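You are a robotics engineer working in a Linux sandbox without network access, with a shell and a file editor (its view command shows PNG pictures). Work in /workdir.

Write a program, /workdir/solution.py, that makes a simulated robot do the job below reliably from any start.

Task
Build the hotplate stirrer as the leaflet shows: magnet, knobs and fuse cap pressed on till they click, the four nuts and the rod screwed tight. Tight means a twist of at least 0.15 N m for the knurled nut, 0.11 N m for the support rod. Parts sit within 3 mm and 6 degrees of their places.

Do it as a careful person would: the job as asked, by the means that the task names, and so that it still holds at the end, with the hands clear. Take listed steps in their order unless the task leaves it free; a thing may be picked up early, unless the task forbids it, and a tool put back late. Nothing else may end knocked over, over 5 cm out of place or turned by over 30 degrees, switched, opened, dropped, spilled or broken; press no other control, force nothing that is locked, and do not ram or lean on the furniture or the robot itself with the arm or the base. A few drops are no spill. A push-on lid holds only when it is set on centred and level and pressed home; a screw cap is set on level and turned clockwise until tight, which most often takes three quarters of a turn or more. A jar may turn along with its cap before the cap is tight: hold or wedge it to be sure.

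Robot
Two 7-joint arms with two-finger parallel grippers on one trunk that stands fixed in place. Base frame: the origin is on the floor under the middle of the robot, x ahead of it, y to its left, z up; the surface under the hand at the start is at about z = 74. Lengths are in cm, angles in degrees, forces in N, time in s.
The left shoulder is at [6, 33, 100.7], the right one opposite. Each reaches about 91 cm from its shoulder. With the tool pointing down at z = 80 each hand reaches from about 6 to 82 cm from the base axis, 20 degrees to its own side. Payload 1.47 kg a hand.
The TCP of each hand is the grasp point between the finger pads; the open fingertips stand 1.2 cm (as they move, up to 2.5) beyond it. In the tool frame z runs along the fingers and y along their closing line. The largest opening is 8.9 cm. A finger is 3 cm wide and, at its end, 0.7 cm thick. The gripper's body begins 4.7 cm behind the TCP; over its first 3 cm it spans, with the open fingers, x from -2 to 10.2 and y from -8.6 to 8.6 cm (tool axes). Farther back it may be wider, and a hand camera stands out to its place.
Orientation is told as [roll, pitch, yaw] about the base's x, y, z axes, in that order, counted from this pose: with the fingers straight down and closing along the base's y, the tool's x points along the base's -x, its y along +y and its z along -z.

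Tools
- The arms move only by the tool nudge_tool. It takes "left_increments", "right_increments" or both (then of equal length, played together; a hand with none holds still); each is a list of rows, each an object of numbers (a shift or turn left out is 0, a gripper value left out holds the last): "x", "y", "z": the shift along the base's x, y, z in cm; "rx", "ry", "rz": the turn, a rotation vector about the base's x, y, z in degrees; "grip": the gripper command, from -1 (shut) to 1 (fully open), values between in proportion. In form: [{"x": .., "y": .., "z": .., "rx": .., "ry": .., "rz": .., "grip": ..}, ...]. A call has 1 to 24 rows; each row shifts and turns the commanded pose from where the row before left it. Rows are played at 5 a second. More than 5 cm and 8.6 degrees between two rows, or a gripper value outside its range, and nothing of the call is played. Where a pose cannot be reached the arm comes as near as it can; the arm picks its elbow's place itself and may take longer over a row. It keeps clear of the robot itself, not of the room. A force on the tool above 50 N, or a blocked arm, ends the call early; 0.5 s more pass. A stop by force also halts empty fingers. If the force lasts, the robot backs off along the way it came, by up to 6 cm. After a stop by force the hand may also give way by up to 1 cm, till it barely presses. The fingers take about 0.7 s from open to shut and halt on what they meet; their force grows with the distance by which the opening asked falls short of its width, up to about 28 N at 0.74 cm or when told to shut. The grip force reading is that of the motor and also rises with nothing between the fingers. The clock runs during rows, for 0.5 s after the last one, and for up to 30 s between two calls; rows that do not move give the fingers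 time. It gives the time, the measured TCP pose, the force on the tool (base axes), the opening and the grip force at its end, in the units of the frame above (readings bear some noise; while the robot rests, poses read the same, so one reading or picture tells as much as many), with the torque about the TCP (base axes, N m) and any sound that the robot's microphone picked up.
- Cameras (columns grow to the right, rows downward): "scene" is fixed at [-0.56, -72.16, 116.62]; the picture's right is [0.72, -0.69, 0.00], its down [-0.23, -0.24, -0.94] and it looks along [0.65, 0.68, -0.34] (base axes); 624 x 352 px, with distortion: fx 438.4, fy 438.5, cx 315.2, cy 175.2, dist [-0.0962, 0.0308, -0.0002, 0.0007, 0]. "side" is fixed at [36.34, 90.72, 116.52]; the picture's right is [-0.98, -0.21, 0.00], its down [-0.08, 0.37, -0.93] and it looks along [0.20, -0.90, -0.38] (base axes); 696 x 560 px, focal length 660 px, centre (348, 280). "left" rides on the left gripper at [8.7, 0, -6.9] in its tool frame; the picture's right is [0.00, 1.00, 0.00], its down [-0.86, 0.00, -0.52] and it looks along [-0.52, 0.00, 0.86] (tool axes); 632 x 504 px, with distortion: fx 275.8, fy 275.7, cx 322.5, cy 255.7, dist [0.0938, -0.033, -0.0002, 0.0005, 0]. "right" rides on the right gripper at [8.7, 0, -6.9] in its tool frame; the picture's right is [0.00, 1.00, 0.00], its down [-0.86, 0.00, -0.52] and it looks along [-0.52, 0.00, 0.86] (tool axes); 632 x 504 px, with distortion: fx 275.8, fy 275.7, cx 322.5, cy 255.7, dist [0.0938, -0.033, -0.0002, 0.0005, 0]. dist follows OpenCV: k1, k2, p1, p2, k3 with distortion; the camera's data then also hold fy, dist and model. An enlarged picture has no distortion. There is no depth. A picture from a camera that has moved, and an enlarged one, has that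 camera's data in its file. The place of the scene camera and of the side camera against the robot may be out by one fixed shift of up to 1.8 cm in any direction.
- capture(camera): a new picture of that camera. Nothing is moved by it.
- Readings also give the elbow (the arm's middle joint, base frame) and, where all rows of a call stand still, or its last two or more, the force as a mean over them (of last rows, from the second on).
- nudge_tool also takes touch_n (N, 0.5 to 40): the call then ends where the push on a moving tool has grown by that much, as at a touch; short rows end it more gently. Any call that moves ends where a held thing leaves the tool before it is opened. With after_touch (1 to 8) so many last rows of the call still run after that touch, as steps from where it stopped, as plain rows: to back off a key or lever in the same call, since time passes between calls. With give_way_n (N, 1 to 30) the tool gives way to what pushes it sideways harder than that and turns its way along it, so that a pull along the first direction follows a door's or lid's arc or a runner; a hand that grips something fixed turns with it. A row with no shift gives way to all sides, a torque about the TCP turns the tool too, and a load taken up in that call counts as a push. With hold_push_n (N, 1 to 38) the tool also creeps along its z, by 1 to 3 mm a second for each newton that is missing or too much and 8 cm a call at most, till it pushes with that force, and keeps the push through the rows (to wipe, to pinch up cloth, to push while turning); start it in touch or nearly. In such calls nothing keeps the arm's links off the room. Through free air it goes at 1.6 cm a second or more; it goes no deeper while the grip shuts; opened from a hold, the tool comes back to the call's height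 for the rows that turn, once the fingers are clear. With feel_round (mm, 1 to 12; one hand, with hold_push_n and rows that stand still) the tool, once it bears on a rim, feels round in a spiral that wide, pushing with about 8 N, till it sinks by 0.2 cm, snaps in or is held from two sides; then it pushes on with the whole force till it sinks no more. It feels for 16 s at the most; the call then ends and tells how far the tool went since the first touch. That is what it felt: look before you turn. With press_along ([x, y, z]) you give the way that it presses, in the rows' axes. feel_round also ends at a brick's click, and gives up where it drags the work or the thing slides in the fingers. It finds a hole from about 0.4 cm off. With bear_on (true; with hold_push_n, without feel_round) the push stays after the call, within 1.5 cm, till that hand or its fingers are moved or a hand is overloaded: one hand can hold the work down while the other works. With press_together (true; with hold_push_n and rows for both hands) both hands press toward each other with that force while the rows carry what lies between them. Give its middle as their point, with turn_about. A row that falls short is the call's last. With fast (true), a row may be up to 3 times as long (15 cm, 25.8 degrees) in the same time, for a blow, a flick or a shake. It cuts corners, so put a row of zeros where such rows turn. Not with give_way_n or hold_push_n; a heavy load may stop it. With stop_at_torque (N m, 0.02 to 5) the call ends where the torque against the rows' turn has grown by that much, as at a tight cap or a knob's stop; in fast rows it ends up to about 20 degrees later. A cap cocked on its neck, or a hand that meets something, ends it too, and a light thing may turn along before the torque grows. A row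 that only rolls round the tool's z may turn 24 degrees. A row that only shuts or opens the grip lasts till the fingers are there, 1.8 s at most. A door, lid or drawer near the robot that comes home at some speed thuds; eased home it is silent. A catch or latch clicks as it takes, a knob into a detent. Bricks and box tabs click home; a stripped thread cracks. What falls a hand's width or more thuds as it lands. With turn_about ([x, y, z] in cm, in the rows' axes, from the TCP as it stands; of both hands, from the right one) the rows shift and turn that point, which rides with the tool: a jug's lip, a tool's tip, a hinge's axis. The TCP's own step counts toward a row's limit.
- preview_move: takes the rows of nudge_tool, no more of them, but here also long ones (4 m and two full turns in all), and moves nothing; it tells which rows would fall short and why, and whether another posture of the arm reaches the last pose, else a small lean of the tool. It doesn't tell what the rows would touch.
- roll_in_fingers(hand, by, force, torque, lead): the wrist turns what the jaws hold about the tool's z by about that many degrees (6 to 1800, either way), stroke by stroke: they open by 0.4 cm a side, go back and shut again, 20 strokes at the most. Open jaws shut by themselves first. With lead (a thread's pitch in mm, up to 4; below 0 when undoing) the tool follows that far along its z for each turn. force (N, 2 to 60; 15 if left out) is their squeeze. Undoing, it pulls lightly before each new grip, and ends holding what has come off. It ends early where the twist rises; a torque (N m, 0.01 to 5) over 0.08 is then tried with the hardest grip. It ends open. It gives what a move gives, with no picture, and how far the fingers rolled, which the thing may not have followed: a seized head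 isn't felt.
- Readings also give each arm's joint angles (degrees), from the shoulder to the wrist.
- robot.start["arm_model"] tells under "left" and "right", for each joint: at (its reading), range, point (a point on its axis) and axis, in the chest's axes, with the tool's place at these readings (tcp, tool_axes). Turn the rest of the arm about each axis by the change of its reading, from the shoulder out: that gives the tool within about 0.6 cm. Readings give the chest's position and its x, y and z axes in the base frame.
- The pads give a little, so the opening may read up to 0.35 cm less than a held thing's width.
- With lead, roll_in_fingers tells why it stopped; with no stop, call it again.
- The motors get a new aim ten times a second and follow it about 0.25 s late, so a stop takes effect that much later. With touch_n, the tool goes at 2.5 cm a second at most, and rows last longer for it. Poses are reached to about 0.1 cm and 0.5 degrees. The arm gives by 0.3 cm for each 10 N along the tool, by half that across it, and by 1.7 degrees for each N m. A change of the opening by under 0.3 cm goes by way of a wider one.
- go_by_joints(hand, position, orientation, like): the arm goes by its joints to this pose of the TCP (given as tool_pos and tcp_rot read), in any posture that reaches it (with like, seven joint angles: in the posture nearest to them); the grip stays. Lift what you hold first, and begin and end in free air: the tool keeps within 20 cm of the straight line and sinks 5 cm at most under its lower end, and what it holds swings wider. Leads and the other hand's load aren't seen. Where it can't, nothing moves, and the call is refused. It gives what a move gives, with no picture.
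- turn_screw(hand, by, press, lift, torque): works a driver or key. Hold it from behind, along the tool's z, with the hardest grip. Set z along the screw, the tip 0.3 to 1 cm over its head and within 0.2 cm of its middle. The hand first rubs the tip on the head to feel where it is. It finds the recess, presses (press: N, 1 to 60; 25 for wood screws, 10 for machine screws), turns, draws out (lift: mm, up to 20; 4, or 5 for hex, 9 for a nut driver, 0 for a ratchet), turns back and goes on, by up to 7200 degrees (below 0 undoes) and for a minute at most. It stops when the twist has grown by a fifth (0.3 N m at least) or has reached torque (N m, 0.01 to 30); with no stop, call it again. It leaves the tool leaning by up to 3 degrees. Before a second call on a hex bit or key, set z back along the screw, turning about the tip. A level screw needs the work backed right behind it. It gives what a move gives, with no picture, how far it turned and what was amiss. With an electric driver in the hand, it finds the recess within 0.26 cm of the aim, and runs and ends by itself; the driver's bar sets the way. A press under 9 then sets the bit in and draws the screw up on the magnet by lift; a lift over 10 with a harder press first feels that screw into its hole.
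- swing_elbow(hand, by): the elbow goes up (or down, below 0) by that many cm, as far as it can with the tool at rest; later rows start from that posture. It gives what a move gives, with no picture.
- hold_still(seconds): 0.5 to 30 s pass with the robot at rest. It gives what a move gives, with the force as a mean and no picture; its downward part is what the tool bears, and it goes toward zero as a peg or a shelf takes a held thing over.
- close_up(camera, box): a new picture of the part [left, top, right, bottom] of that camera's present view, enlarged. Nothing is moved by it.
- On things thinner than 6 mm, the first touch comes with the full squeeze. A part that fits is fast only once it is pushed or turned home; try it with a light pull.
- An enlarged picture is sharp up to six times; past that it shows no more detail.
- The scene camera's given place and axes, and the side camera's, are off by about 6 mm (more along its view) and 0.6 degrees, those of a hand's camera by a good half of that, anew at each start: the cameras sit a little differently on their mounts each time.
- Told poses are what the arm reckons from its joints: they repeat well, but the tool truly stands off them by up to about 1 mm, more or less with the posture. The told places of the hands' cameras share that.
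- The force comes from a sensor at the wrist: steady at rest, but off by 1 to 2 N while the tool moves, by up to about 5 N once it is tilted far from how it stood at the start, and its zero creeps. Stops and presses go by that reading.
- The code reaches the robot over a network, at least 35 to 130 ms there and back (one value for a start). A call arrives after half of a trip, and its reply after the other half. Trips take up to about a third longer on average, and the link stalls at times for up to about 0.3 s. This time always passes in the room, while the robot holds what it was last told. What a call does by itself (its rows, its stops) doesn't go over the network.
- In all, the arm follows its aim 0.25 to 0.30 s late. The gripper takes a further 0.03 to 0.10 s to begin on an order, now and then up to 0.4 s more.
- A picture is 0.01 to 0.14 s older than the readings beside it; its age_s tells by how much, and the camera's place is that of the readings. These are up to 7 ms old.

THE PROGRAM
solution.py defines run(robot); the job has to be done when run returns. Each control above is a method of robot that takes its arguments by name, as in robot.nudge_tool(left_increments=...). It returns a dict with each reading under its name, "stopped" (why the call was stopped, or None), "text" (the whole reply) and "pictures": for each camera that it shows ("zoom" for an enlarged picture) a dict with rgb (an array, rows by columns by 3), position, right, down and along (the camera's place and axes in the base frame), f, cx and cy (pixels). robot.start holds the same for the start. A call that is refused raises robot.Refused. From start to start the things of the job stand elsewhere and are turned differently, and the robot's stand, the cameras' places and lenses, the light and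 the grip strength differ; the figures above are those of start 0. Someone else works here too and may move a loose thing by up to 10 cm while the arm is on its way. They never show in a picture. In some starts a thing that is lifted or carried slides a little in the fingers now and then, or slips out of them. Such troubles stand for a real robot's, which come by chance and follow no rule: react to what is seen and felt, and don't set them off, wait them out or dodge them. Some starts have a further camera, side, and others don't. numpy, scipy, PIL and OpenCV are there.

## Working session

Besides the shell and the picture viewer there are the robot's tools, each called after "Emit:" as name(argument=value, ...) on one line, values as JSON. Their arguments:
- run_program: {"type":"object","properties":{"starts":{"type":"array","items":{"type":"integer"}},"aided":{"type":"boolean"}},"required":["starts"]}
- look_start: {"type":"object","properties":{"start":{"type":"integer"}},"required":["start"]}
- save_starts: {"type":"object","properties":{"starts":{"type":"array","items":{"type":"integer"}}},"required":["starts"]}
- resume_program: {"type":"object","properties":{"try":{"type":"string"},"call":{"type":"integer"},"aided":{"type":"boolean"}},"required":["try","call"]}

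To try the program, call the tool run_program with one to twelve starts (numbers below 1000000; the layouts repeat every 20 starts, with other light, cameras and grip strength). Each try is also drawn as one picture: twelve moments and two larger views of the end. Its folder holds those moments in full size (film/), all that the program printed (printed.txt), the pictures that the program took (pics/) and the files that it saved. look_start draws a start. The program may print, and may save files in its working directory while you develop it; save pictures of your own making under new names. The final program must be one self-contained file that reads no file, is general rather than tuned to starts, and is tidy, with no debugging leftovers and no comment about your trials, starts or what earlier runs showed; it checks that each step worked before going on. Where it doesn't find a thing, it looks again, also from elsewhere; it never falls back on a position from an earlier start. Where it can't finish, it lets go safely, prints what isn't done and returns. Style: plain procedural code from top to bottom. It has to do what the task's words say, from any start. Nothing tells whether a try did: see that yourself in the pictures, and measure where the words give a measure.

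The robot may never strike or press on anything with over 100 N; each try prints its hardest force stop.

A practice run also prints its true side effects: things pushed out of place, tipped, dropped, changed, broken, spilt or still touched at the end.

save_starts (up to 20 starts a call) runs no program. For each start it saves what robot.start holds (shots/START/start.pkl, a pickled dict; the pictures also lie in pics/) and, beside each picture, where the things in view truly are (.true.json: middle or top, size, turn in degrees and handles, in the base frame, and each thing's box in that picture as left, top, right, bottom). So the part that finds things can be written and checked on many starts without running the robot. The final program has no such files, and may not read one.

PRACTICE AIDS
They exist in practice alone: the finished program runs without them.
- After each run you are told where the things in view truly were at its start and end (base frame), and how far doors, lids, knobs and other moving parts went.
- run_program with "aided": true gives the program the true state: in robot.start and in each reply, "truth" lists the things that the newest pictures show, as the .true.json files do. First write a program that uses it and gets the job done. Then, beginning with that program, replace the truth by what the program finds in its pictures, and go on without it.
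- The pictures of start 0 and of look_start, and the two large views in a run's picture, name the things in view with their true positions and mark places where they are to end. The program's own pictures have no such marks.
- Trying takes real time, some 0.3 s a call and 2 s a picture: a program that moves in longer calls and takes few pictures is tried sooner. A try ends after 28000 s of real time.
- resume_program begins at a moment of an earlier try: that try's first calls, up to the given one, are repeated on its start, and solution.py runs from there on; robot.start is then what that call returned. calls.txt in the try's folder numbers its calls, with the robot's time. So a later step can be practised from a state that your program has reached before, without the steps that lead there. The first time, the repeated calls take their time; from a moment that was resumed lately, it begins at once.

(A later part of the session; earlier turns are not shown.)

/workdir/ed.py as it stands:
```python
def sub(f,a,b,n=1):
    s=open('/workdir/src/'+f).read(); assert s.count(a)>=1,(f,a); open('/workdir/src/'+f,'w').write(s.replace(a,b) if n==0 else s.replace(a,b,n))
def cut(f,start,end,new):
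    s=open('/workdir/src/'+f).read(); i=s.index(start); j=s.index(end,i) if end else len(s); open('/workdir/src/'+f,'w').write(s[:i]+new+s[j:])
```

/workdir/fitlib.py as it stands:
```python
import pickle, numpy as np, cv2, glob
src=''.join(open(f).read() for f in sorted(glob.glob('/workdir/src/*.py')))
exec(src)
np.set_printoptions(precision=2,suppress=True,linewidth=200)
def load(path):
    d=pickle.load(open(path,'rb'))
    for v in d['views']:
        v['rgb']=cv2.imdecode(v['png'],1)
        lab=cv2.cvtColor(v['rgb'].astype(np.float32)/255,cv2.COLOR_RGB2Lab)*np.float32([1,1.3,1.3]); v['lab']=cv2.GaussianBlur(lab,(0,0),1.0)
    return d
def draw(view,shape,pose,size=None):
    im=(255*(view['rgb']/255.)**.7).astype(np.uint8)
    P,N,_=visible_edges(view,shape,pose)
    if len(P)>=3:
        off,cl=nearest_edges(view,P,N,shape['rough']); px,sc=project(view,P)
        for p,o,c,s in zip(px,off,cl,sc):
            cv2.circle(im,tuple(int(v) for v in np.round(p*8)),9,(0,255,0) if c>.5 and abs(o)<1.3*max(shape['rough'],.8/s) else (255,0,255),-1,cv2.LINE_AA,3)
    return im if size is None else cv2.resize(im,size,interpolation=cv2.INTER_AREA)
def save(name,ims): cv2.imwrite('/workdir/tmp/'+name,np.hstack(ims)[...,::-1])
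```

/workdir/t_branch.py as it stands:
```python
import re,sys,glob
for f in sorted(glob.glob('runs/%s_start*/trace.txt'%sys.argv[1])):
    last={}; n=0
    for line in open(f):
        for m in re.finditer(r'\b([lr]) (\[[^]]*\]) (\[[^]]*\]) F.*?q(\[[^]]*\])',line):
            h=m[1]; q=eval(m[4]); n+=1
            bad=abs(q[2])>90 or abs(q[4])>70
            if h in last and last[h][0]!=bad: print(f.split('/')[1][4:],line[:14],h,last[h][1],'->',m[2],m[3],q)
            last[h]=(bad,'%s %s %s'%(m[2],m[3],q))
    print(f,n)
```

Emit:
run_program(starts=[103,104,107,113], aided=true)

```text
start 103: the program ran to its end; ended at 370 s after 176 calls; force stops 0; side effects: hp rod on the floor; picture: runs/018_start103/film.png
truly, at the start (base frame, cm): hotplate housing middle [51.4, 13.5, 78.7], turned -89.0 degrees; stirrer motor middle [73.1, -15.9, 76.1], turned -104.0 degrees; circuit board middle [47.8, -17.2, 77.3], turned -17.0 degrees; control panel middle [65.5, -26.4, 75.8], turned -175.0 degrees; fuse middle [47.0, 37.4, 76.2], turned -88.0 degrees; heat shield middle [42.2, 50.3, 76.7], turned -88.0 degrees; ceramic spacer middle [49.5, -1.0, 75.6], turned -64.0 degrees; ceramic spacer middle [64.9, -6.8, 75.6], turned -69.0 degrees; ceramic spacer middle [32.3, -28.9, 74.7], turned -88.0 degrees; ceramic spacer middle [31.2, -3.2, 75.0], turned -16.0 degrees; heater plate middle [59.1, 50.7, 76.9], turned -88.0 degrees; white top plate middle [59.6, 33.7, 77.4], turned -88.0 degrees; ring magnet middle [40.3, -9.6, 75.1], turned -9.0 degrees; red knob middle [43.6, -3.0, 75.5], turned 66.0 degrees; blue knob middle [59.4, -1.6, 75.5], turned 59.0 degrees; fuse cap middle [36.7, 28.4, 75.6], turned 105.0 degrees
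truly, at the end (base frame, cm): hotplate housing middle [41.2, 13.6, 78.7], turned -88.0 degrees; stirrer motor middle [73.1, -15.9, 76.1], turned -104.0 degrees; circuit board middle [47.8, -17.2, 77.3], turned -17.0 degrees; control panel middle [65.5, -26.4, 75.8], turned -175.0 degrees; fuse middle [47.0, 37.4, 76.2], turned -88.0 degrees; heat shield middle [42.2, 50.3, 76.7], turned -88.0 degrees; ceramic spacer middle [49.5, -1.0, 75.6], turned -64.0 degrees; ceramic spacer middle [64.9, -6.8, 75.6], turned -69.0 degrees; ceramic spacer middle [32.3, -28.9, 74.7], turned -88.0 degrees; ceramic spacer middle [31.2, -3.2, 75.0], turned -16.0 degrees; heater plate middle [59.1, 50.7, 76.9], turned -88.0 degrees; white top plate middle [59.6, 33.7, 77.4], turned -88.0 degrees; ring magnet middle [40.3, -9.6, 75.1], turned -9.0 degrees; red knob middle [43.6, -3.0, 75.5], turned 66.0 degrees; blue knob middle [59.4, -1.6, 75.5], turned 59.0 degrees; fuse cap middle [50.5, 23.0, 75.0], turned -107.0 degrees
setback: the rod does not go into its seat
Stopped: no rod was found. Not done: rod
robot time 370, real 601, cpu 51, calls 176

start 104: the program ran to its end; ended at 500 s after 271 calls; force stops 0; side effects: none; picture: runs/018_start104/film.png
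truly, at the start (base frame, cm): hotplate housing middle [46.0, -3.0, 78.7], turned -90.0 degrees; stirrer motor middle [56.5, -19.5, 76.6], turned -90.0 degrees; circuit board middle [44.6, -48.3, 76.7], turned -140.0 degrees; control panel middle [65.0, -37.2, 75.5], turned 38.0 degrees; fuse middle [42.4, 20.4, 76.2], turned -89.0 degrees; heat shield middle [37.8, 33.3, 76.7], turned -89.0 degrees; ceramic spacer middle [33.2, -37.5, 75.6], turned -123.0 degrees; ceramic spacer middle [49.3, -38.7, 75.6], turned 78.0 degrees; ceramic spacer middle [29.4, -33.1, 75.6], turned -139.0 degrees; ceramic spacer middle [62.6, -18.0, 74.7], turned -86.0 degrees; heater plate middle [54.8, 33.5, 76.9], turned -89.0 degrees; white top plate middle [55.0, 16.5, 77.4], turned -89.0 degrees; ring magnet middle [59.3, -26.0, 75.1], turned -108.0 degrees; red knob middle [46.5, -15.5, 75.5], turned -46.0 degrees; blue knob middle [28.1, -22.9, 75.4], turned 76.0 degrees; fuse cap middle [27.4, -5.8, 75.0], turned 114.0 degrees
truly, at the end (base frame, cm): hotplate housing middle [43.1, -3.5, 78.7], turned -90.0 degrees; stirrer motor middle [56.5, -19.5, 76.6], turned -90.0 degrees; circuit board middle [44.6, -48.3, 76.7], turned -140.0 degrees; control panel middle [65.0, -37.2, 75.5], turned 38.0 degrees; fuse middle [42.4, 20.4, 76.2], turned -89.0 degrees; heat shield middle [37.8, 33.3, 76.7], turned -89.0 degrees; ceramic spacer middle [33.2, -37.5, 75.6], turned -123.0 degrees; ceramic spacer middle [49.3, -38.7, 75.6], turned 78.0 degrees; ceramic spacer middle [29.4, -33.1, 75.6], turned -139.0 degrees; ceramic spacer middle [62.6, -18.0, 74.7], turned -86.0 degrees; heater plate middle [54.8, 33.5, 76.9], turned -89.0 degrees; white top plate middle [55.0, 16.5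, 77.4], turned -89.0 degrees; ring magnet middle [59.3, -26.0, 75.1], turned -108.0 degrees; red knob middle [46.5, -15.5, 75.5], turned -46.0 degrees; blue knob middle [28.1, -22.9, 75.4], turned 76.0 degrees; fuse cap middle [27.4, -5.8, 75.0], turned 114.0 degrees
robot time 500, real 808, cpu 48, calls 271

start 107: the program ran to its end; ended at 2116 s after 1045 calls; force stops 0; side effects: hp rod is still touched; picture: runs/018_start107/film.png
truly, at the start (base frame, cm): hotplate housing middle [67.1, -7.4, 78.7], turned -89.0 degrees; stirrer motor middle [76.5, -24.5, 76.6], turned -90.0 degrees; circuit board middle [67.1, -51.0, 76.9], turned 93.0 degrees; control panel middle [83.4, -45.6, 75.2], turned 68.0 degrees; fuse middle [58.8, 15.8, 76.2], turned -88.0 degrees; heat shield middle [53.9, 28.7, 76.7], turned -88.0 degrees; ceramic spacer middle [51.7, -21.6, 75.6], turned 19.0 degrees; ceramic spacer middle [83.4, -32.2, 74.7], turned 94.0 degrees; ceramic spacer middle [78.3, -32.3, 75.6], turned 72.0 degrees; ceramic spacer middle [56.1, -18.6, 75.0], turned 140.0 degrees; heater plate middle [70.9, 29.2, 76.9], turned -88.0 degrees; white top plate middle [71.4, 12.2, 77.4], turned -88.0 degrees; ring magnet middle [71.8, -30.9, 75.1], turned -7.0 degrees; red knob middle [47.9, -43.9, 75.3], turned 91.0 degrees; blue knob middle [59.0, -50.2, 75.5], turned 131.0 degrees; fuse cap middle [50.3, -12.5, 75.0], turned -45.0 degrees
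truly, at the end (base frame, cm): hotplate housing middle [55.4, -10.4, 78.7], turned -86.0 degrees; stirrer motor middle [76.5, -24.5, 76.6], turned -90.0 degrees; circuit board middle [67.1, -51.0, 76.9], turned 93.0 degrees; control panel middle [83.4, -45.6, 75.2], turned 68.0 degrees; fuse middle [58.8, 15.8, 76.2], turned -88.0 degrees; heat shield middle [53.9, 28.7, 76.7], turned -88.0 degrees; ceramic spacer middle [51.7, -21.6, 75.6], turned 19.0 degrees; ceramic spacer middle [83.4, -32.2, 74.7], turned 94.0 degrees; ceramic spacer middle [78.3, -32.3, 75.6], turned 72.0 degrees; ceramic spacer middle [56.0, -32.0, 75.6], turned 138.0 degrees; heater plate middle [70.9, 29.2, 76.9], turned -88.0 degrees; white top plate middle [71.4, 12.2, 77.4], turned -88.0 degrees; ring magnet middle [71.8, -30.9, 75.1], turned -7.0 degrees; red knob middle [47.9, -43.9, 75.3], turned 91.0 degrees; blue knob middle [59.0, -50.2, 75.5], turned 131.0 degrees; fuse cap middle [55.9, -25.9, 75.6], turned -57.0 degrees
setback: the rod does not get tight
setback: the rod does not get tight
setback: the rod does not get tight
setback: the rod does not get tight
setback: the rod does not get tight
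setback: the rod does not get tight
setback: the rod does not get tight
setback: the rod does not get tight
setback: the rod does not get tight
setback: the rod does not get tight
Stopped: the rod could not be built in. Not done: rod
The right hand is not clear: the right arm met something
robot time 2116, real 3121, cpu 61, calls 1045

start 113: the program ran to its end; ended at 3316 s after 1878 calls; force stops 0; side effects: none; picture: runs/018_start113/film.png
truly, at the start (base frame, cm): hotplate housing middle [62.2, -2.3, 78.7], turned 94.0 degrees; stirrer motor middle [81.3, 2.8, 76.1], turned 174.0 degrees; circuit board middle [67.0, -38.5, 77.3], turned -90.0 degrees; control panel middle [76.6, -38.5, 76.1], turned -90.0 degrees; fuse middle [60.8, 21.0, 76.2], turned -86.0 degrees; heat shield middle [55.3, 33.7, 76.7], turned -86.0 degrees; ceramic spacer middle [54.3, -40.6, 75.6], turned 140.0 degrees; ceramic spacer middle [92.3, -35.4, 75.0], turned 93.0 degrees; ceramic spacer middle [60.6, -13.7, 75.0], turned -130.0 degrees; ceramic spacer middle [80.5, -21.9, 75.6], turned 44.0 degrees; heater plate middle [72.3, 34.9, 76.9], turned -86.0 degrees; white top plate middle [73.6, 18.0, 77.4], turned -86.0 degrees; ring magnet middle [60.4, -22.0, 75.1], turned 121.0 degrees; red knob middle [73.5, -19.0, 75.5], turned 38.0 degrees; blue knob middle [50.6, -35.6, 75.5], turned 169.0 degrees; fuse cap middle [63.9, 13.7, 75.6], turned -123.0 degrees
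truly, at the end (base frame, cm): hotplate housing middle [52.0, -4.5, 78.4], turned 89.0 degrees; stirrer motor middle [81.3, 2.8, 76.1], turned 174.0 degrees; circuit board middle [67.0, -38.5, 77.3], turned -90.0 degrees; control panel middle [76.6, -38.5, 76.1], turned -90.0 degrees; fuse middle [60.8, 21.0, 76.2], turned -86.0 degrees; heat shield middle [55.3, 33.7, 76.7], turned -86.0 degrees; ceramic spacer middle [54.3, -40.6, 75.6], turned 140.0 degrees; ceramic spacer middle [92.3, -35.4, 75.0], turned 93.0 degrees; ceramic spacer middle [60.6, -13.7, 75.0], turned -130.0 degrees; ceramic spacer middle [80.5, -21.9, 75.6], turned 44.0 degrees; heater plate middle [72.3, 34.9, 76.9], turned -86.0 degrees; white top plate middle [73.6, 18.0, 77.4], turned -86.0 degrees; ring magnet middle [60.4, -22.0, 75.1], turned 121.0 degrees; red knob middle [73.5, -19.0, 75.5], turned 38.0 degrees; blue knob middle [50.6, -35.6, 75.5], turned 169.0 degrees; fuse cap middle [63.9, 13.7, 75.6], turned -123.0 degrees
setback: the rod does not get tight
setback: the rod is caught
setback: the rod is caught
setback: the rod does not get tight
setback: the rod is caught
setback: the rod does not get tight
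setback: the rod does not get tight
setback: the rod does not get tight
setback: the rod does not get tight
setback: the rod does not get tight
Stopped: the rod could not be built in. Not done: rod
The right hand is not clear: the right arm met something
robot time 3316, real 5152, cpu 50, calls 1878
```

```bash
cd /workdir
sed -n '/pick rod/,$p' runs/018_start104/trace.txt | cut -c1-250 | sed -n '1,48p'; echo ...; sed -n '/pick rod/,$p' runs/018_start104/trace.txt | cut -c1-250 | tail -22
```

```text
[61 143 248] pick rod
[62 145 249]    . nudge 1  r [40.62, 12.31, 103.11] [-0.2, 0.2, -3.8] F[0.0, -0.4, 0.0] T[0.05, 0.01, -0.01] w2.95/0 q[27, 22, 33, 82, -12, 80, -116]  
[63 146 251]    . nudge 4  r [40.63, 12.33, 96.62] [-0.2, 0.2, -3.8] F[0.2, -0.2, 0.5] T[0.03, 0.03, 0.0] w2.95/0 q[26, 23, 32, 91, -13, 70, -115]  
[64 149 254]    . nudge 10 {'touch_n': 4} r [40.58, 12.33, 93.1] [0.2, -0.3, -3.8] F[0.0, 0.3, 0.3] T[-0.04, 0.0, 0.0] w2.95/0 q[26, 24, 32, 96, -14, 64, -114]  
[65 150 257]    . nudge 1  r [40.58, 12.33, 93.09] [0.2, -0.3, -3.8] F[-0.13, 0.18, 0.27] T[-0.06, 0.01, 0.0] w1.00/28 q[26, 24, 32, 96, -14, 64, -114]  
[65 150 257] lift
[66 152 260]    . nudge 5 {'touch_n': 9} r [40.58, 12.35, 95.12] [0.2, -0.3, -3.7] F[-0.2, 0.2, -1.7] T[-0.03, -0.02, -0.01] w1.00/28 q[26, 23, 32, 94, -13, 67, -115]  
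[66 152 260] put_in ('rod', 11.31, 5, 6.0, 7.1, 4)
[67 154 263]    . nudge 8  r [54.32, 1.48, 100.83] [-0.2, 0.0, 0.0] F[-0.2, 0.0, -1.3] T[0.0, -0.04, -0.01] w1.00/28 q[14, 26, 29, 78, -13, 79, -137]  
[68 154 264] check_hold #5 rod [54.41  1.41 92.85] yaw -0.0 tilt 0.4 support 0.91 moved [ 0.09 -0.04 -0.  ] 
[69 154 265] track_housing #6 housing [42.9  -3.66 78.67] yaw -0.0 tilt 0.0 support 0.79 moved [-0.08 -0.16  0.02] TRUE [42.9, -3.6, 78.7] 0 T0
[70 155 267]    . nudge 1  r [54.1, 1.36, 100.87] [0.4, -0.1, 0.0] F[0.1, 0.0, -1.6] T[-0.01, 0.02, 0.0] w1.00/28 q[14, 25, 29, 80, -12, 78, -137]  
[71 156 268]    . nudge 1  r [53.99, 1.41, 100.79] [-0.3, -0.5, 0.0] F[0.0, 0.2, -1.2] T[-0.04, 0.01, 0.0] w1.00/28 q[14, 25, 29, 80, -13, 78, -137]  
[72 156 269]    . nudge 1  r [54.13, 1.35, 100.86] [0.4, -0.1, 0.0] F[0.1, 0.0, -1.8] T[-0.01, 0.02, 0.0] w1.00/28 q[14, 26, 29, 80, -12, 78, -137]  
[73 158 270]    . nudge 2 {'touch_n': 4} r [54.09, 1.3, 100.17] [-0.3, -0.5, 0.0] F[-0.2, 0.1, -1.7] T[-0.03, -0.02, 0.0] w1.00/28 q[14, 25, 29, 81, -13, 77, -137]  
[74 158 272]    . nudge 1  r [54.15, 1.41, 100.13] [0.4, -0.1, 0.0] F[-0.2, 0.1, -1.2] T[-0.02, -0.04, 0.0] w1.00/28 q[14, 26, 29, 81, -12, 77, -137]  
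[75 159 273]    . nudge 1  r [54.0, 1.41, 100.19] [0.3, -0.1, 0.0] F[-0.1, 0.1, -1.2] T[-0.02, -0.01, 0.0] w1.00/27 q[14, 25, 29, 81, -12, 77, -137]  
[76 160 274]    . nudge 1  r [54.11, 1.29, 100.14] [-0.3, -0.5, 0.0] F[0.1, 0.2, -1.9] T[-0.03, 0.01, 0.0] w1.00/28 q[14, 25, 29, 81, -13, 77, -137]  
[77 162 278]    . nudge 9 {'touch_n': 2.5} r [54.12, 1.36, 99.28] [-0.3, -0.5, 0.0] F[-0.2, 0.2, -1.5] T[-0.03, -0.03, 0.0] w1.00/27 q[14, 26, 29, 82, -13, 75, -137] stopped in row 9 (right hand): the force on the tool changed by as much as was asked
[78 164 281]    . nudge 5 {'hold_push_n': 4} r [54.27, 1.41, 99.05] [0.0, -0.9, -0.1] F[2.95, 1.51, 1.25] T[0.01, -0.02, -0.01] w1.00/28 q[14, 26, 29, 83, -13, 74, -136]  
[78 164 281] screw_down ('rod', 11.31, 5, 6.0, 7.1, 4)
[78 164 281] free_windings (15, 339) cpu 0.1
[79 170 292]    . nudge 24 {'stop_at_torque': 0.08} r [54.32, 1.44, 98.98] [-0.1, -0.9, 168.5] F[-7.5, -0.4, 3.9] T[-0.06, 0.16, 0.01] w0.96/28 q[34, 24, 2, 81, 0, 75, 47]  
[80 173 299]    . nudge 13 {'stop_at_torque': 0.08} r [54.26, 1.42, 98.93] [-0.3, -0.9, 64.3] F[4.2, 5.9, 1.4] T[0.11, 0.1, 0.02] w0.96/28 q[45, 23, -12, 83, 5, 73, 148]  
[81 175 300]    . nudge 1  r [54.27, 1.43, 98.93] [-0.3, -0.8, 64.3] F[0.28, 0.18, -0.44] T[-0.02, 0.0, 0.0] w1.73/0 q[45, 23, -12, 83, 5, 73, 148]  
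[82 178 305]    . nudge 14  r [54.23, 1.02, 98.61] [-0.4, -0.7, 20.4] F[-0.1, 0.9, -0.6] T[0.0, -0.04, 0.0] w1.73/0 q[10, 26, 34, 84, -15, 74, -156]  
[83 179 306]    . nudge 1  r [54.57, 1.32, 99.0] [0.2, 0.2, 20.3] F[0.4, 0.1, -0.1] T[-0.02, 0.05, 0.0] w1.73/0 q[10, 28, 34, 80, -15, 76, -156]  
[84 180 308]    . nudge 1  r [54.58, 1.42, 99.11] [0.1, 0.2, 20.3] F[0.4, 0.2, -0.4] T[-0.03, 0.07, 0.0] w1.73/0 q[10, 28, 34, 80, -15, 77, -156]  
[85 180 308]    . nudge 1  r [54.69, 1.29, 99.0] [-0.1, -0.3, 20.8] F[0.1, -0.2, 0.0] T[0.02, 0.02, 0.0] w1.73/0 q[10, 28, 34, 81, -16, 76, -156]  
[86 182 310]    . nudge 1  r [54.57, 1.53, 98.99] [0.0, -0.3, 20.7] F[0.21, 2.44, -0.27] T[0.15, -0.03, -0.02] w1.00/17 q[10, 28, 34, 81, -16, 76, -156]  
[87 186 319]    . nudge 14 {'stop_at_torque': 0.08} r [54.55, 1.55, 98.89] [-0.1, -0.4, 56.1] F[-1.5, 3.5, 0.0] T[0.02, 0.06, 0.02] w0.96/16 q[45, 24, -12, 82, 5, 74, 156]  
[88 188 320]    . nudge 1  r [54.62, 1.31, 98.92] [-0.1, -0.4, 56.1] F[-0.64, 0.85, -0.21] T[-0.03, 0.01, 0.0] w1.73/0 q[45, 24, -12, 82, 5, 74, 156]  
[89 191 324]    . nudge 14  r [54.65, 1.36, 98.95] [-0.1, -0.4, 20.6] F[0.7, 0.3, 0.0] T[-0.05, 0.11, 0.0] w1.73/0 q[11, 27, 33, 81, -15, 76, -156]  
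[90 192 325]    . nudge 1  r [54.58, 1.32, 98.92] [0.1, 0.1, 20.4] F[0.2, -0.2, -0.1] T[0.03, 0.02, 0.0] w1.73/0 q[11, 28, 33, 81, -15, 76, -156]  
[91 193 327]    . nudge 1  r [54.53, 1.44, 98.89] [-0.1, 0.3, 20.6] F[-0.51, 1.51, 0.05] T[0.04, -0.01, 0.01] w1.00/17 q[11, 28, 33, 80, -15, 77, -156]  
[92 196 334]    . nudge 14 {'stop_at_torque': 0.08} r [54.5, 1.46, 98.81] [0.0, -0.2, 56.1] F[-0.6, 3.9, -0.1] T[0.04, 0.07, 0.02] w1.00/17 q[45, 24, -13, 82, 6, 74, 156]  
[93 197 335]    . nudge 1  r [54.61, 1.34, 98.8] [-0.2, 0.3, 56.1] F[-0.29, 0.78, -0.15] T[0.01, -0.05, 0.0] w1.73/0 q[45, 25, -13, 81, 5, 75, 156]  
[94 201 339]    . nudge 14  r [54.57, 1.36, 98.72] [-0.1, 0.2, 20.5] F[0.0, 0.1, -0.4] T[-0.01, 0.0, 0.0] w1.73/0 q[11, 28, 32, 81, -15, 76, -156]  
[95 201 340]    . nudge 1  r [54.68, 1.32, 98.88] [-0.1, 0.2, 20.3] F[-0.1, -0.2, -0.3] T[0.02, -0.01, 0.0] w1.73/0 q[11, 28, 32, 80, -15, 76, -156]  
[96 202 342]    . nudge 1  r [54.56, 1.36, 98.84] [0.4, -0.1, 20.2] F[-0.2, -0.1, 0.0] T[0.01, -0.03, 0.0] w1.73/0 q[11, 27, 32, 81, -14, 76, -156]  
[97 203 343]    . nudge 1  r [54.56, 1.34, 98.82] [-0.3, -0.2, 20.8] F[-0.1, 0.4, -0.2] T[-0.07, -0.02, 0.0] w1.73/0 q[11, 27, 32, 81, -15, 76, -156]  
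[98 204 345]    . nudge 1  r [54.53, 1.45, 98.81] [-0.2, -0.2, 20.9] F[-0.6, 1.72, -0.13] T[0.02, 0.03, 0.0] w1.00/16 q[11, 27, 32, 81, -15, 76, -157]  
[99 208 353]    . nudge 14 {'stop_at_torque': 0.08} r [54.48, 1.45, 98.67] [-0.2, -0.3, 55.9] F[-1.9, 2.6, -0.1] T[0.07, 0.08, 0.02] w1.00/16 q[46, 24, -13, 82, 6, 74, 156]  
[100 209 354]    . nudge 1  r [54.57, 1.37, 98.71] [-0.2, -0.3, 56.4] F[-0.36, 0.56, -0.27] T[0.0, -0.03, 0.01] w1.63/0 q[46, 24, -13, 82, 6, 74, 156]  
[101 212 358]    . nudge 14  r [54.54, 1.44, 98.69] [-0.2, -0.1, 20.3] F[0.3, 0.3, -0.2] T[-0.04, 0.04, -0.01] w1.63/0 q[11, 27, 32, 81, -15, 75, -156]  
[102 213 360]    . nudge 1  r [54.61, 1.3, 98.67] [-0.2, -0.1, 20.2] F[0.1, -0.1, 0.0] T[0.01, 0.02, -0.01] w1.63/0 q[11, 27, 32, 81, -15, 75, -156]  
[103 214 361]    . nudge 1  r [54.61, 1.29, 98.67] [0.1, 0.3, 20.2] F[0.3, -0.2, -0.3] T[0.03, 0.04, 0.0] w1.63/0 q[11, 28, 32, 81, -15, 76, -156]  
[104 215 362]    . nudge 1  r [54.63, 1.42, 98.77] [-0.1, -0.2, 20.2] F[0.1, 0.4, -0.4] T[-0.07, 0.01, 0.0] w1.63/0 q[11, 28, 32, 81, -15, 76, -156]  
...
[252 469 761]    . nudge 1  r [54.5, 1.4, 98.59] [0.0, 0.4, -139.3] F[-1.94, 1.46, -0.83] T[0.05, -0.07, -0.04] w1.00/14 q[25, 24, 13, 82, -6, 74, -2]  
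[253 471 766]    . nudge 7 {'stop_at_torque': 0.08} r [54.51, 1.39, 98.54] [0.3, 0.1, 56.1] F[-3.5, 0.4, -0.1] T[-0.03, -0.1, 0.05] w1.00/14 q[43, 25, -10, 82, 4, 74, 156]  
[254 472 768]    . nudge 1  r [54.53, 1.36, 98.49] [0.3, 0.1, 56.0] F[-1.3, 0.2, -0.67] T[-0.02, -0.13, -0.01] w1.63/0 q[43, 25, -10, 82, 4, 74, 157]  
[255 476 772]    . nudge 14  r [54.53, 1.32, 98.44] [0.3, 0.0, 20.7] F[-0.9, 0.2, -0.9] T[-0.02, -0.13, -0.02] w1.63/0 q[7, 29, 38, 82, -18, 76, -155]  
[256 476 772]    . nudge 1  r [54.63, 1.39, 98.62] [-0.2, 0.3, 20.6] F[-0.9, -0.1, -1.1] T[0.02, -0.14, -0.01] w1.63/0 q[7, 29, 38, 80, -18, 77, -154]  
[257 477 773]    . nudge 1  r [54.62, 1.37, 98.5] [0.0, -0.4, 20.5] F[-0.9, 0.3, -0.8] T[-0.04, -0.15, -0.01] w1.63/0 q[7, 29, 38, 82, -18, 75, -154]  
[258 478 774]    . nudge 1  r [54.59, 1.37, 98.54] [0.3, 0.1, 20.5] F[-0.7, 0.1, -0.9] T[0.0, -0.12, -0.01] w1.63/0 q[7, 29, 38, 81, -18, 76, -155]  
[259 479 776]    . nudge 1  r [54.56, 1.46, 98.56] [-0.1, 0.2, 20.6] F[-0.45, 1.12, -0.74] T[0.04, -0.15, -0.02] w1.00/17 q[7, 29, 38, 81, -18, 76, -154]  
[260 481 780]    . nudge 14 {'stop_at_torque': 0.08} r [54.58, 1.28, 98.56] [-0.1, 0.2, -63.8] F[-1.3, -0.2, -1.0] T[0.01, -0.16, -0.04] w1.00/14 q[16, 26, 25, 82, -11, 75, -74] stopped in row 5 (right hand): the torque grew by the amount asked; the 
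[261 482 782]    . nudge 1  r [54.58, 1.28, 98.57] [-0.1, 0.2, -63.8] F[-0.97, 0.15, -1.05] T[-0.01, -0.16, -0.01] w1.63/0 q[16, 26, 25, 82, -11, 75, -74]  
[262 483 784]    . nudge 1  r [54.6, 1.41, 98.58] [-0.1, 0.2, -63.8] F[-0.7, 0.1, -1.0] T[-0.01, -0.12, -0.01] w1.63/0 q[16, 26, 25, 81, -11, 75, -74]  
[263 484 785]    . nudge 1  r [54.56, 1.28, 98.54] [0.3, -0.1, -63.8] F[-0.9, -0.3, -0.7] T[0.04, -0.14, -0.01] w1.63/0 q[16, 26, 25, 82, -11, 74, -74]  
[264 485 786]    . nudge 1  r [54.6, 1.41, 98.53] [-0.4, -0.1, -63.3] F[-0.8, -0.2, -1.1] T[0.03, -0.13, -0.01] w1.63/0 q[17, 27, 25, 81, -11, 76, -75]  
[265 486 787]    . nudge 1  r [54.55, 1.39, 98.52] [-0.4, -0.2, -63.2] F[-2.77, -0.92, -0.09] T[-0.03, -0.17, -0.01] w1.00/28 q[17, 27, 25, 81, -11, 76, -75]  
[266 491 797]    . nudge 24 {'stop_at_torque': 0.15} r [54.54, 1.18, 98.52] [-0.4, -0.3, -91.3] F[-2.6, -0.6, -0.8] T[0.05, -0.22, -0.01] w1.00/28 q[20, 26, 21, 81, -9, 75, -48] stopped in row 15 (right hand): the torque grew by the amount asked; the
[266 491 797] let_go
[267 492 798]    . nudge 1  r [54.54, 1.18, 98.53] [-0.4, -0.3, -91.3] F[-1.15, -0.3, -1.01] T[0.03, -0.12, -0.01] w1.73/0 q[20, 26, 21, 81, -9, 75, -48]  
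[268 493 800]    . nudge 4  r [54.59, 1.26, 102.47] [-0.4, -0.3, -91.3] F[-0.8, -0.1, -1.0] T[0.01, -0.13, -0.01] w1.73/0 q[20, 26, 21, 74, -9, 82, -48]  
[269 493 802] seen_home #7 rod [54.25  1.35 90.49] yaw 64.3 tilt 0.2 support 0.50 moved [ 0.04  0.01 -0.08] 
[269 493 802] DONE rod
[270 499 807]    . nudge 23  r [56.79, -56.8, 106.53] [-0.3, 0.0, -151.5] F[-0.6, 0.2, -0.4] T[-0.03, -0.09, -0.01] w1.73/0 q[-19, 18, -8, 79, 3, 84, -55]  
[271 500 808]    . nudge 2  r [56.75, -56.59, 103.95] [0.2, -0.3, -151.5] F[-0.9, 0.2, -0.8] T[-0.03, -0.14, -0.01] w1.73/0 q[-18, 16, -8, 84, 2, 80, -55]  
```

```bash
cd /workdir; for k in 104 107; do echo == $k; sed -n '/screw_down/,$p' runs/018_start$k/trace.txt | grep "stop_at_torque\|TROUBLE\|hold_push" | sed "s/   . nudge//; s/{'stop_at_torque': //; s/ q\[.*\] / /; s/(right hand).*//" | cut -c1-150 | head -27; done
```

```text
== 104
[79 170 292]  24 0.08} r [54.32, 1.44, 98.98] [-0.1, -0.9, 168.5] F[-7.5, -0.4, 3.9] T[-0.06, 0.16, 0.01] w0.96/28  
[80 173 299]  13 0.08} r [54.26, 1.42, 98.93] [-0.3, -0.9, 64.3] F[4.2, 5.9, 1.4] T[0.11, 0.1, 0.02] w0.96/28  
[87 186 319]  14 0.08} r [54.55, 1.55, 98.89] [-0.1, -0.4, 56.1] F[-1.5, 3.5, 0.0] T[0.02, 0.06, 0.02] w0.96/16  
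[92 196 334]  14 0.08} r [54.5, 1.46, 98.81] [0.0, -0.2, 56.1] F[-0.6, 3.9, -0.1] T[0.04, 0.07, 0.02] w1.00/17  
[99 208 353]  14 0.08} r [54.48, 1.45, 98.67] [-0.2, -0.3, 55.9] F[-1.9, 2.6, -0.1] T[0.07, 0.08, 0.02] w1.00/16  
[106 219 371]  14 0.08} r [54.51, 1.49, 98.65] [0.3, -0.3, 55.9] F[-1.9, 2.1, -0.1] T[-0.06, 0.01, 0.02] w0.96/17  
[113 231 391]  14 0.08} r [54.49, 1.46, 98.41] [0.0, 0.1, 56.3] F[-1.1, 2.2, -0.6] T[-0.03, 0.05, 0.02] w1.00/17  
[120 242 411]  14 0.08} r [54.5, 1.46, 98.44] [0.2, -0.3, 56.4] F[-1.9, 1.0, 0.0] T[0.0, -0.04, -0.02] w1.00/16  
[125 249 420]  14 0.08} r [54.64, 1.39, 98.5] [0.2, 0.1, -3.8] F[1.6, 3.2, -0.2] T[-0.06, -0.08, -0.05] w1.00/17 stopped in row 3 
[131 261 437]  24 0.15} r [54.57, 1.28, 98.58] [0.0, -0.3, -51.8] F[-2.0, -2.9, 0.7] T[-0.1, 0.06, 0.03] w0.96/28  
[134 264 442]  11 0.08} r [54.56, 1.26, 98.58] [-0.1, -0.1, -60.2] F[-0.8, 0.3, -0.5] T[-0.05, -0.04, -0.01] w1.00/16 stopped in row 2 
[138 275 459]  24 0.15} r [54.45, 1.32, 98.55] [-0.2, -0.3, -108.0] F[-5.7, -2.8, 1.2] T[-0.13, 0.0, 0.03] w1.00/28  
[143 282 469]  9 0.08} r [54.6, 1.22, 98.5] [0.2, 0.2, 119.5] F[-0.2, 1.0, -0.2] T[-0.06, 0.0, 0.03] w1.00/13 stopped in row 8 
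[149 294 487]  24 0.15} r [54.47, 1.34, 98.6] [0.2, 0.1, 71.7] F[-4.2, -1.2, 0.0] T[-0.06, 0.08, 0.05] w1.00/28  
[153 301 498]  14 0.08} r [54.66, 1.31, 98.58] [-0.1, 0.0, -31.5] F[-0.6, 0.3, -0.5] T[0.0, -0.04, -0.02] w1.00/17 stopped in row 3 
[159 313 515]  24 0.15} r [54.5, 1.28, 98.45] [0.0, 0.3, -79.0] F[-2.9, -0.7, -0.3] T[-0.12, 0.03, 0.03] w1.00/28  
[165 318 523]  10 0.08} r [54.47, 1.35, 98.58] [0.1, 0.2, -95.6] F[0.0, 1.6, -0.7] T[0.0, -0.06, 0.0] w1.00/17 stopped in row 3 
[170 329 540]  24 0.15} r [54.49, 1.42, 98.55] [-0.3, -0.5, -143.4] F[-3.0, -0.4, -0.1] T[-0.06, -0.06, 0.06] w0.96/28  
[174 333 546]  7 0.08} r [54.54, 1.44, 98.54] [-0.2, 0.2, -153.2] F[-0.3, 2.9, -0.7] T[0.0, -0.05, -0.03] w1.00/14 stopped in row 2 
[180 344 563]  24 0.15} r [54.59, 1.4, 98.52] [0.0, 0.1, 158.9] F[-0.3, -0.3, -0.7] T[0.05, -0.03, 0.03] w1.00/28  
[185 348 570]  5 0.08} r [54.6, 1.35, 98.55] [0.2, 0.1, 145.6] F[0.0, -0.3, -0.8] T[-0.03, -0.04, 0.0] w1.00/16 stopped in row 3 
[188 358 585]  24 0.15} r [54.52, 1.25, 98.53] [0.4, 0.3, 97.5] F[-3.4, -4.1, 0.1] T[-0.03, -0.05, 0.07] w0.96/28  
[195 368 596]  14 0.08} r [54.62, 1.36, 98.5] [0.1, 0.1, -30.2] F[-0.5, 0.4, -0.6] T[-0.07, -0.15, -0.02] w1.00/17 stopped in row 3 
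[198 377 609]  24 0.15} r [54.52, 1.31, 98.5] [-0.1, -0.2, -78.1] F[-4.6, -3.3, 0.3] T[-0.07, -0.02, 0.03] w1.00/28  
[204 383 618]  10 0.08} r [54.47, 1.41, 98.48] [-0.2, 0.0, -125.4] F[-1.2, 0.7, -0.8] T[-0.05, -0.09, -0.03] w1.00/14 stopped in row 3 
[210 394 633]  24 0.15} r [54.52, 1.43, 98.52] [-0.2, -0.5, -173.2] F[-3.4, 0.9, -0.2] T[-0.04, -0.02, 0.07] w0.96/28  
[213 399 641]  6 0.08} r [54.56, 1.31, 98.54] [0.1, -0.4, 110.3] F[-1.4, 0.8, -0.2] T[-0.04, -0.12, 0.0] w1.00/14 stopped in row 5 
== 107
[115 242 403]  24 0.08} r [66.54, -5.55, 99.36] [0.3, -0.6, 154.1] F[-7.2, -2.5, 3.1] T[-0.02, 0.14, 0.04] w0.97/22  
[116 246 409]  13 0.08} r [66.14, -5.66, 99.33] [0.2, -0.2, 50.1] F[-3.3, 1.2, 3.2] T[-0.03, 0.02, 0.03] w0.97/22  
[121 258 427]  14 0.08} r [66.27, -5.47, 99.33] [0.2, 0.5, 45.4] F[-5.7, -1.7, 0.0] T[-0.12, 0.19, 0.03] w0.97/11  
[125 269 443]  14 0.08} r [66.33, -5.41, 99.18] [0.0, 0.3, 45.2] F[-5.4, -1.6, 0.1] T[-0.06, 0.17, 0.0] w0.97/11  
[129 279 458]  14 0.08} r [66.32, -5.43, 99.1] [0.2, 0.2, 45.2] F[-3.3, -1.5, 0.1] T[-0.07, 0.09, 0.01] w0.97/10  
[133 289 472]  14 0.08} r [66.32, -5.46, 98.93] [0.0, 0.5, 45.1] F[-4.8, -1.7, 1.0] T[-0.04, 0.12, 0.02] w0.97/13  
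[137 299 489]  14 0.08} r [66.32, -5.47, 98.86] [0.2, 0.5, 44.9] F[-2.8, -1.7, 0.3] T[-0.12, 0.1, 0.02] w0.97/10  
[144 312 508]  14 0.08} r [66.44, -5.32, 98.76] [0.1, 0.3, 45.4] F[-1.1, 1.1, -0.1] T[-0.04, 0.03, -0.01] w1.00/11  
[150 324 524]  14 0.08} r [66.4, -5.37, 98.67] [-0.1, -0.1, 45.3] F[-1.5, 0.4, 2.0] T[-0.04, 0.09, -0.03] w1.00/10  
[155 336 541]  14 0.08} r [66.44, -5.39, 98.62] [0.5, 0.1, 45.0] F[-3.2, 0.2, 0.9] T[-0.05, 0.09, -0.01] w1.00/9  
[159 347 556]  14 0.08} r [66.44, -5.36, 98.47] [0.5, 0.1, 45.0] F[-2.5, 1.1, 1.2] T[-0.04, 0.08, 0.01] w1.00/9  
[166 361 573]  14 0.08} r [66.42, -5.39, 98.37] [0.3, -0.1, 44.9] F[-2.2, 1.0, 0.0] T[0.0, 0.13, 0.01] w1.00/10  
[171 372 588]  14 0.08} r [66.4, -5.4, 98.47] [0.1, 0.5, 45.2] F[-1.9, 0.4, 0.6] T[-0.05, 0.11, 0.0] w1.00/10  
[175 383 602]  14 0.08} r [66.43, -5.35, 98.37] [0.2, 0.4, 45.4] F[-1.2, 1.5, 1.1] T[-0.01, 0.07, -0.01] w1.00/10  
[182 397 620]  14 0.08} r [66.41, -5.39, 98.45] [0.3, 0.4, 45.1] F[-2.3, 0.1, 0.1] T[-0.06, 0.06, 0.01] w1.00/9  
[182 397 620] TROUBLE in build_in RuntimeError('the rod does not get tight')
[193 414 643]  7 0.08} r [66.32, -5.47, 99.09] [0.2, 0.2, 88.3] F[-0.4, 0.9, -0.1] T[-0.03, 0.02, -0.01] w0.97/22 stopped in row 4 
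[199 428 665]  14 0.08} r [66.45, -5.35, 98.94] [0.4, -0.1, 45.6] F[-1.4, 1.3, 0.3] T[-0.05, 0.06, -0.01] w1.00/11  
[206 442 689]  14 0.08} r [66.42, -5.34, 98.82] [-0.2, 0.1, 45.6] F[-2.9, 0.7, 1.0] T[-0.03, 0.08, 0.01] w1.00/9  
[213 456 712]  14 0.08} r [66.43, -5.35, 98.73] [0.2, 0.4, 45.5] F[-1.1, 0.9, 0.3] T[-0.04, 0.08, -0.04] w1.00/9  
[217 468 732]  14 0.08} r [66.41, -5.39, 98.58] [0.4, 0.3, 45.5] F[0.1, 3.1, 0.1] T[-0.06, 0.09, -0.03] w1.00/9  
[222 482 753]  14 0.08} r [66.49, -5.28, 98.45] [0.1, 0.2, 45.8] F[0.8, 0.7, 0.8] T[-0.06, 0.04, -0.02] w1.00/9  
[229 496 773]  14 0.08} r [66.46, -5.3, 98.54] [0.1, -0.4, 45.4] F[-0.5, 0.6, 0.2] T[-0.06, 0.06, -0.03] w1.00/10  
[236 510 797]  14 0.08} r [66.45, -5.34, 98.56] [0.0, -0.2, 45.8] F[-0.3, 3.0, 0.0] T[-0.02, 0.05, -0.02] w1.00/10  
[243 525 819]  14 0.08} r [66.44, -5.31, 98.5] [0.0, -0.2, 45.6] F[-1.1, 0.5, 1.6] T[-0.09, 0.11, 0.01] w1.00/10  
[250 539 841]  14 0.08} r [66.44, -5.34, 98.56] [0.2, 0.0, 45.2] F[-1.0, 0.3, 2.0] T[-0.04, 0.04, -0.03] w1.00/10  
[257 553 862]  14 0.08} r [66.48, -5.29, 98.53] [0.1, 0.1, 45.2] F[-0.2, 0.7, 0.2] T[-0.08, 0.02, -0.02] w1.00/10  
```

```bash
cd /workdir; sed -n '/pick rod/,$p' runs/018_start103/trace.txt | sed "s/   . nudge//; s/ q\[[^]]*\] / /" | cut -c1-260 | head -50
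```

```text
[57 133 237] pick rod
[58 135 239]  3  l [44.93, 29.18, 97.46] [-0.2, 0.4, -163.6] F[0.1, 0.2, 0.1] T[-0.02, 0.02, 0.01] w3.00/0  
[59 135 239]  1  l [45.03, 29.13, 97.46] [0.1, -0.3, -163.0] F[0.0, 0.0, 0.0] T[0.0, 0.0, 0.01] w3.00/0  
[60 136 240]  1  l [44.91, 29.13, 97.35] [0.1, -0.2, -163.1] F[-0.2, 0.2, -0.1] T[-0.03, -0.02, 0.02] w3.00/0  
[61 137 241]  1  l [44.93, 29.23, 97.48] [-0.2, 0.5, -163.6] F[-0.2, 0.3, -0.1] T[-0.04, -0.03, 0.02] w3.00/0  
[62 140 243]  11 {'touch_n': 4} l [44.97, 29.09, 93.96] [0.0, -0.3, -163.0] F[-0.2, 0.1, -0.1] T[-0.02, -0.03, 0.01] w3.00/0  
[63 140 244]  1  l [44.98, 29.2, 93.97] [0.3, 0.2, -163.0] F[0.0, -0.2, -0.4] T[0.04, -0.01, 0.0] w3.00/0  
[64 141 245]  1  l [44.95, 29.11, 93.86] [0.0, -0.3, -163.5] F[0.0, 0.4, -0.2] T[-0.06, 0.01, 0.01] w3.00/0  
[65 142 246]  1  l [44.85, 29.22, 93.95] [-0.2, 0.4, -163.0] F[-0.2, -0.1, -0.6] T[0.03, -0.01, 0.01] w3.00/0  
[66 143 248]  1  l [44.85, 29.21, 93.95] [-0.1, 0.4, -163.0] F[-0.19, 0.06, -0.33] T[-0.04, -0.04, 0.01] w0.95/26  
[66 143 248] lift
[67 145 251]  5 {'touch_n': 9} l [44.92, 29.2, 95.99] [-0.2, 0.4, -163.0] F[-0.2, 0.0, -1.5] T[0.01, -0.03, 0.01] w0.95/26  
[67 145 251] put_in ('rod', 11.31, 5, 6.0, 7.1, 4)
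[68 148 255]  14  l [52.46, 18.63, 100.73] [-0.1, -0.1, -68.0] F[-0.1, 0.1, -1.3] T[-0.03, -0.02, 0.01] w0.95/26  
[69 148 257] check_hold #5 rod [52.4  18.71 92.75] yaw -68.0 tilt 0.5 support 0.95 moved [-0.05  0.1  -0.  ] 
[70 148 258] track_housing #6 housing [41.23 13.44 78.61] yaw 0.8 tilt 0.0 support 0.86 moved [ 0.07 -0.09 -0.04] TRUE [41.2, 13.5, 78.7] 1 T0
[71 149 259]  1  l [52.44, 18.68, 100.8] [0.1, -0.8, -68.0] F[-0.2, -0.1, -1.6] T[0.02, -0.02, 0.02] w0.95/26  
[72 150 260]  1  l [52.56, 18.55, 100.81] [-0.3, -0.6, -68.0] F[-0.2, 0.0, -1.6] T[-0.01, -0.03, 0.01] w0.95/26  
[73 151 262]  1  l [52.55, 18.57, 100.82] [-0.3, -0.6, -68.0] F[0.0, 0.1, -1.5] T[-0.02, 0.0, 0.01] w0.95/26  
[74 152 263]  2 {'touch_n': 4} l [52.48, 18.66, 100.13] [-0.3, -0.6, -68.0] F[-0.5, 0.1, -1.5] T[-0.01, -0.07, 0.01] w0.95/26  
[75 153 265]  1  l [52.6, 18.59, 99.94] [-0.2, -0.5, -68.0] F[1.6, -0.1, -3.5] T[0.04, -0.05, 0.0] w0.95/26  
[76 153 266]  1  l [52.48, 18.7, 99.96] [-0.2, -0.6, -67.9] F[-0.1, 0.5, -2.2] T[0.03, -0.26, 0.01] w0.95/25  
[77 154 267]  1  l [52.47, 18.46, 100.29] [-0.3, -0.5, -68.0] F[0.0, 0.2, -1.3] T[-0.03, -0.01, 0.01] w0.95/26  
[78 156 270]  9 {'touch_n': 2.5} l [52.51, 18.5, 99.97] [-0.1, -0.5, -68.0] F[-0.1, 0.4, -0.2] T[0.0, -0.03, 0.02] w0.95/26 stopped in row 5 (left hand): the force on the tool changed by as much as was asked; the c 
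[79 173 303]  5 {'hold_push_n': 4, 'feel_round': 3} l [52.52, 18.25, 99.94] [0.1, -0.4, -68.3] F[0.56, 0.1, 2.49] T[-0.01, -0.15, 0.01] w0.95/26  ['the left tool went since the first touch: [0.02, -0.26, -0.03]']
[80 174 305]  2 {'touch_n': 9} l [52.49, 18.27, 100.61] [-0.2, -0.3, -68.3] F[-0.2, 0.0, -1.4] T[0.0, -0.03, 0.0] w0.95/26  
[81 174 307] check_hold #7 rod [52.49 18.3  92.63] yaw -68.3 tilt 0.2 support 0.76 moved [ 0.06 -0.01  0.01] 
[82 174 308] track_housing #8 housing [41.24 13.6  78.59] yaw 1.7 tilt 0.0 support 0.85 moved [ 0.02  0.15 -0.02] TRUE [41.2, 13.6, 78.7] 2 T0
[83 175 309]  1  l [52.36, 18.95, 100.85] [-0.1, -0.3, -68.2] F[0.2, 0.1, -1.1] T[0.01, 0.03, 0.01] w0.95/26  
[84 176 311]  1  l [52.39, 18.86, 100.71] [0.0, -1.0, -68.3] F[0.3, -0.5, -1.6] T[0.09, 0.03, 0.02] w0.95/26  
[85 176 312]  1  l [52.41, 18.88, 100.72] [-0.2, -0.3, -68.3] F[0.1, 0.5, -1.4] T[-0.08, 0.02, 0.02] w0.95/26  
[86 177 314]  2 {'touch_n': 4} l [52.39, 18.91, 100.25] [-0.2, -0.3, -68.2] F[-0.1, -0.2, 1.0] T[0.05, 0.06, 0.01] w0.95/26  
[87 178 315]  1  l [52.48, 18.87, 100.27] [-0.1, -0.3, -68.2] F[-0.2, -0.1, 5.2] T[0.04, 0.08, 0.01] w0.95/26  
[88 179 316]  1  l [52.41, 18.96, 100.26] [0.0, -1.0, -68.2] F[-0.2, -0.1, 7.0] T[0.0, -0.02, 0.01] w0.95/26  
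[89 180 318]  1  l [52.46, 18.86, 100.26] [0.2, -0.6, -68.2] F[-0.1, -0.1, 9.9] T[-0.09, 0.05, 0.01] w0.95/26  
[90 181 320]  9 {'touch_n': 2.5} l [52.36, 18.89, 100.24] [0.0, -0.3, -68.3] F[0.4, 0.0, 0.8] T[0.05, -0.08, 0.0] w0.95/26 stopped in row 4 (left hand): the force on the tool changed by as much as was asked; the c 
[91 198 353]  5 {'hold_push_n': 4, 'feel_round': 3} l [52.21, 18.66, 100.21] [-0.1, -0.1, -69.5] F[-0.05, -0.04, 2.53] T[0.06, -0.16, 0.0] w0.95/26  ['the left tool went since the first touch: [-0.08, -0.27, -0.05]']
[92 199 356]  2 {'touch_n': 9} l [52.24, 18.68, 100.56] [-0.3, -0.5, -68.5] F[-0.1, -0.7, -1.2] T[0.1, -0.01, 0.01] w0.95/26  
[93 199 357] check_hold #9 rod [52.22 18.69 92.59] yaw -68.5 tilt 0.1 support 0.82 moved [-0.02  0.01  0.01] 
[94 199 359] track_housing #10 housing [41.24 13.59 78.57] yaw 1.7 tilt 0.1 support 0.83 moved [-0.   -0.01 -0.02] TRUE [41.2, 13.6, 78.7] 2 T0
[95 200 361]  1  l [52.38, 18.88, 100.76] [-0.3, -0.6, -68.5] F[0.0, 0.0, -1.2] T[0.0, -0.01, 0.0] w0.95/26  
[96 201 362]  1  l [52.5, 18.96, 100.76] [-0.3, -0.6, -68.5] F[-0.3, -0.3, -1.0] T[0.03, -0.07, 0.01] w0.95/26  
[97 202 364]  1  l [52.34, 18.9, 100.73] [-0.3, -0.5, -68.5] F[0.0, -0.3, -1.5] T[0.05, 0.0, 0.0] w0.95/26  
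[98 203 366]  2 {'touch_n': 4} l [52.51, 18.96, 100.19] [-0.3, -0.6, -68.5] F[-0.3, -0.3, 0.5] T[0.01, -0.07, 0.01] w0.95/26 stopped in row 2 (left hand): the force on the tool changed by as much as was asked; the c 
[99 220 402]  5 {'hold_push_n': 4, 'feel_round': 3} l [52.34, 18.75, 100.14] [0.2, -0.3, -69.3] F[-0.08, -0.02, 2.55] T[0.01, -0.1, 0.01] w0.95/26  ['the left tool went since the first touch: [-0.07, -0.22, -0.05]']
[100 221 405]  2 {'touch_n': 9} l [52.39, 18.74, 100.61] [-0.6, -0.5, -68.3] F[-0.4, 0.0, -1.4] T[0.0, -0.07, 0.0] w0.95/26  
[100 221 405] TROUBLE in build_in RuntimeError('the rod does not go into its seat')
[100 221 405] recover
[100 221 405] set_down
[101 225 411]  14  l [44.95, 29.15, 95.95] [0.4, 0.2, -163.3] F[-0.6, -0.3, -1.7] T[0.05, -0.08, 0.01] w0.95/26  
```

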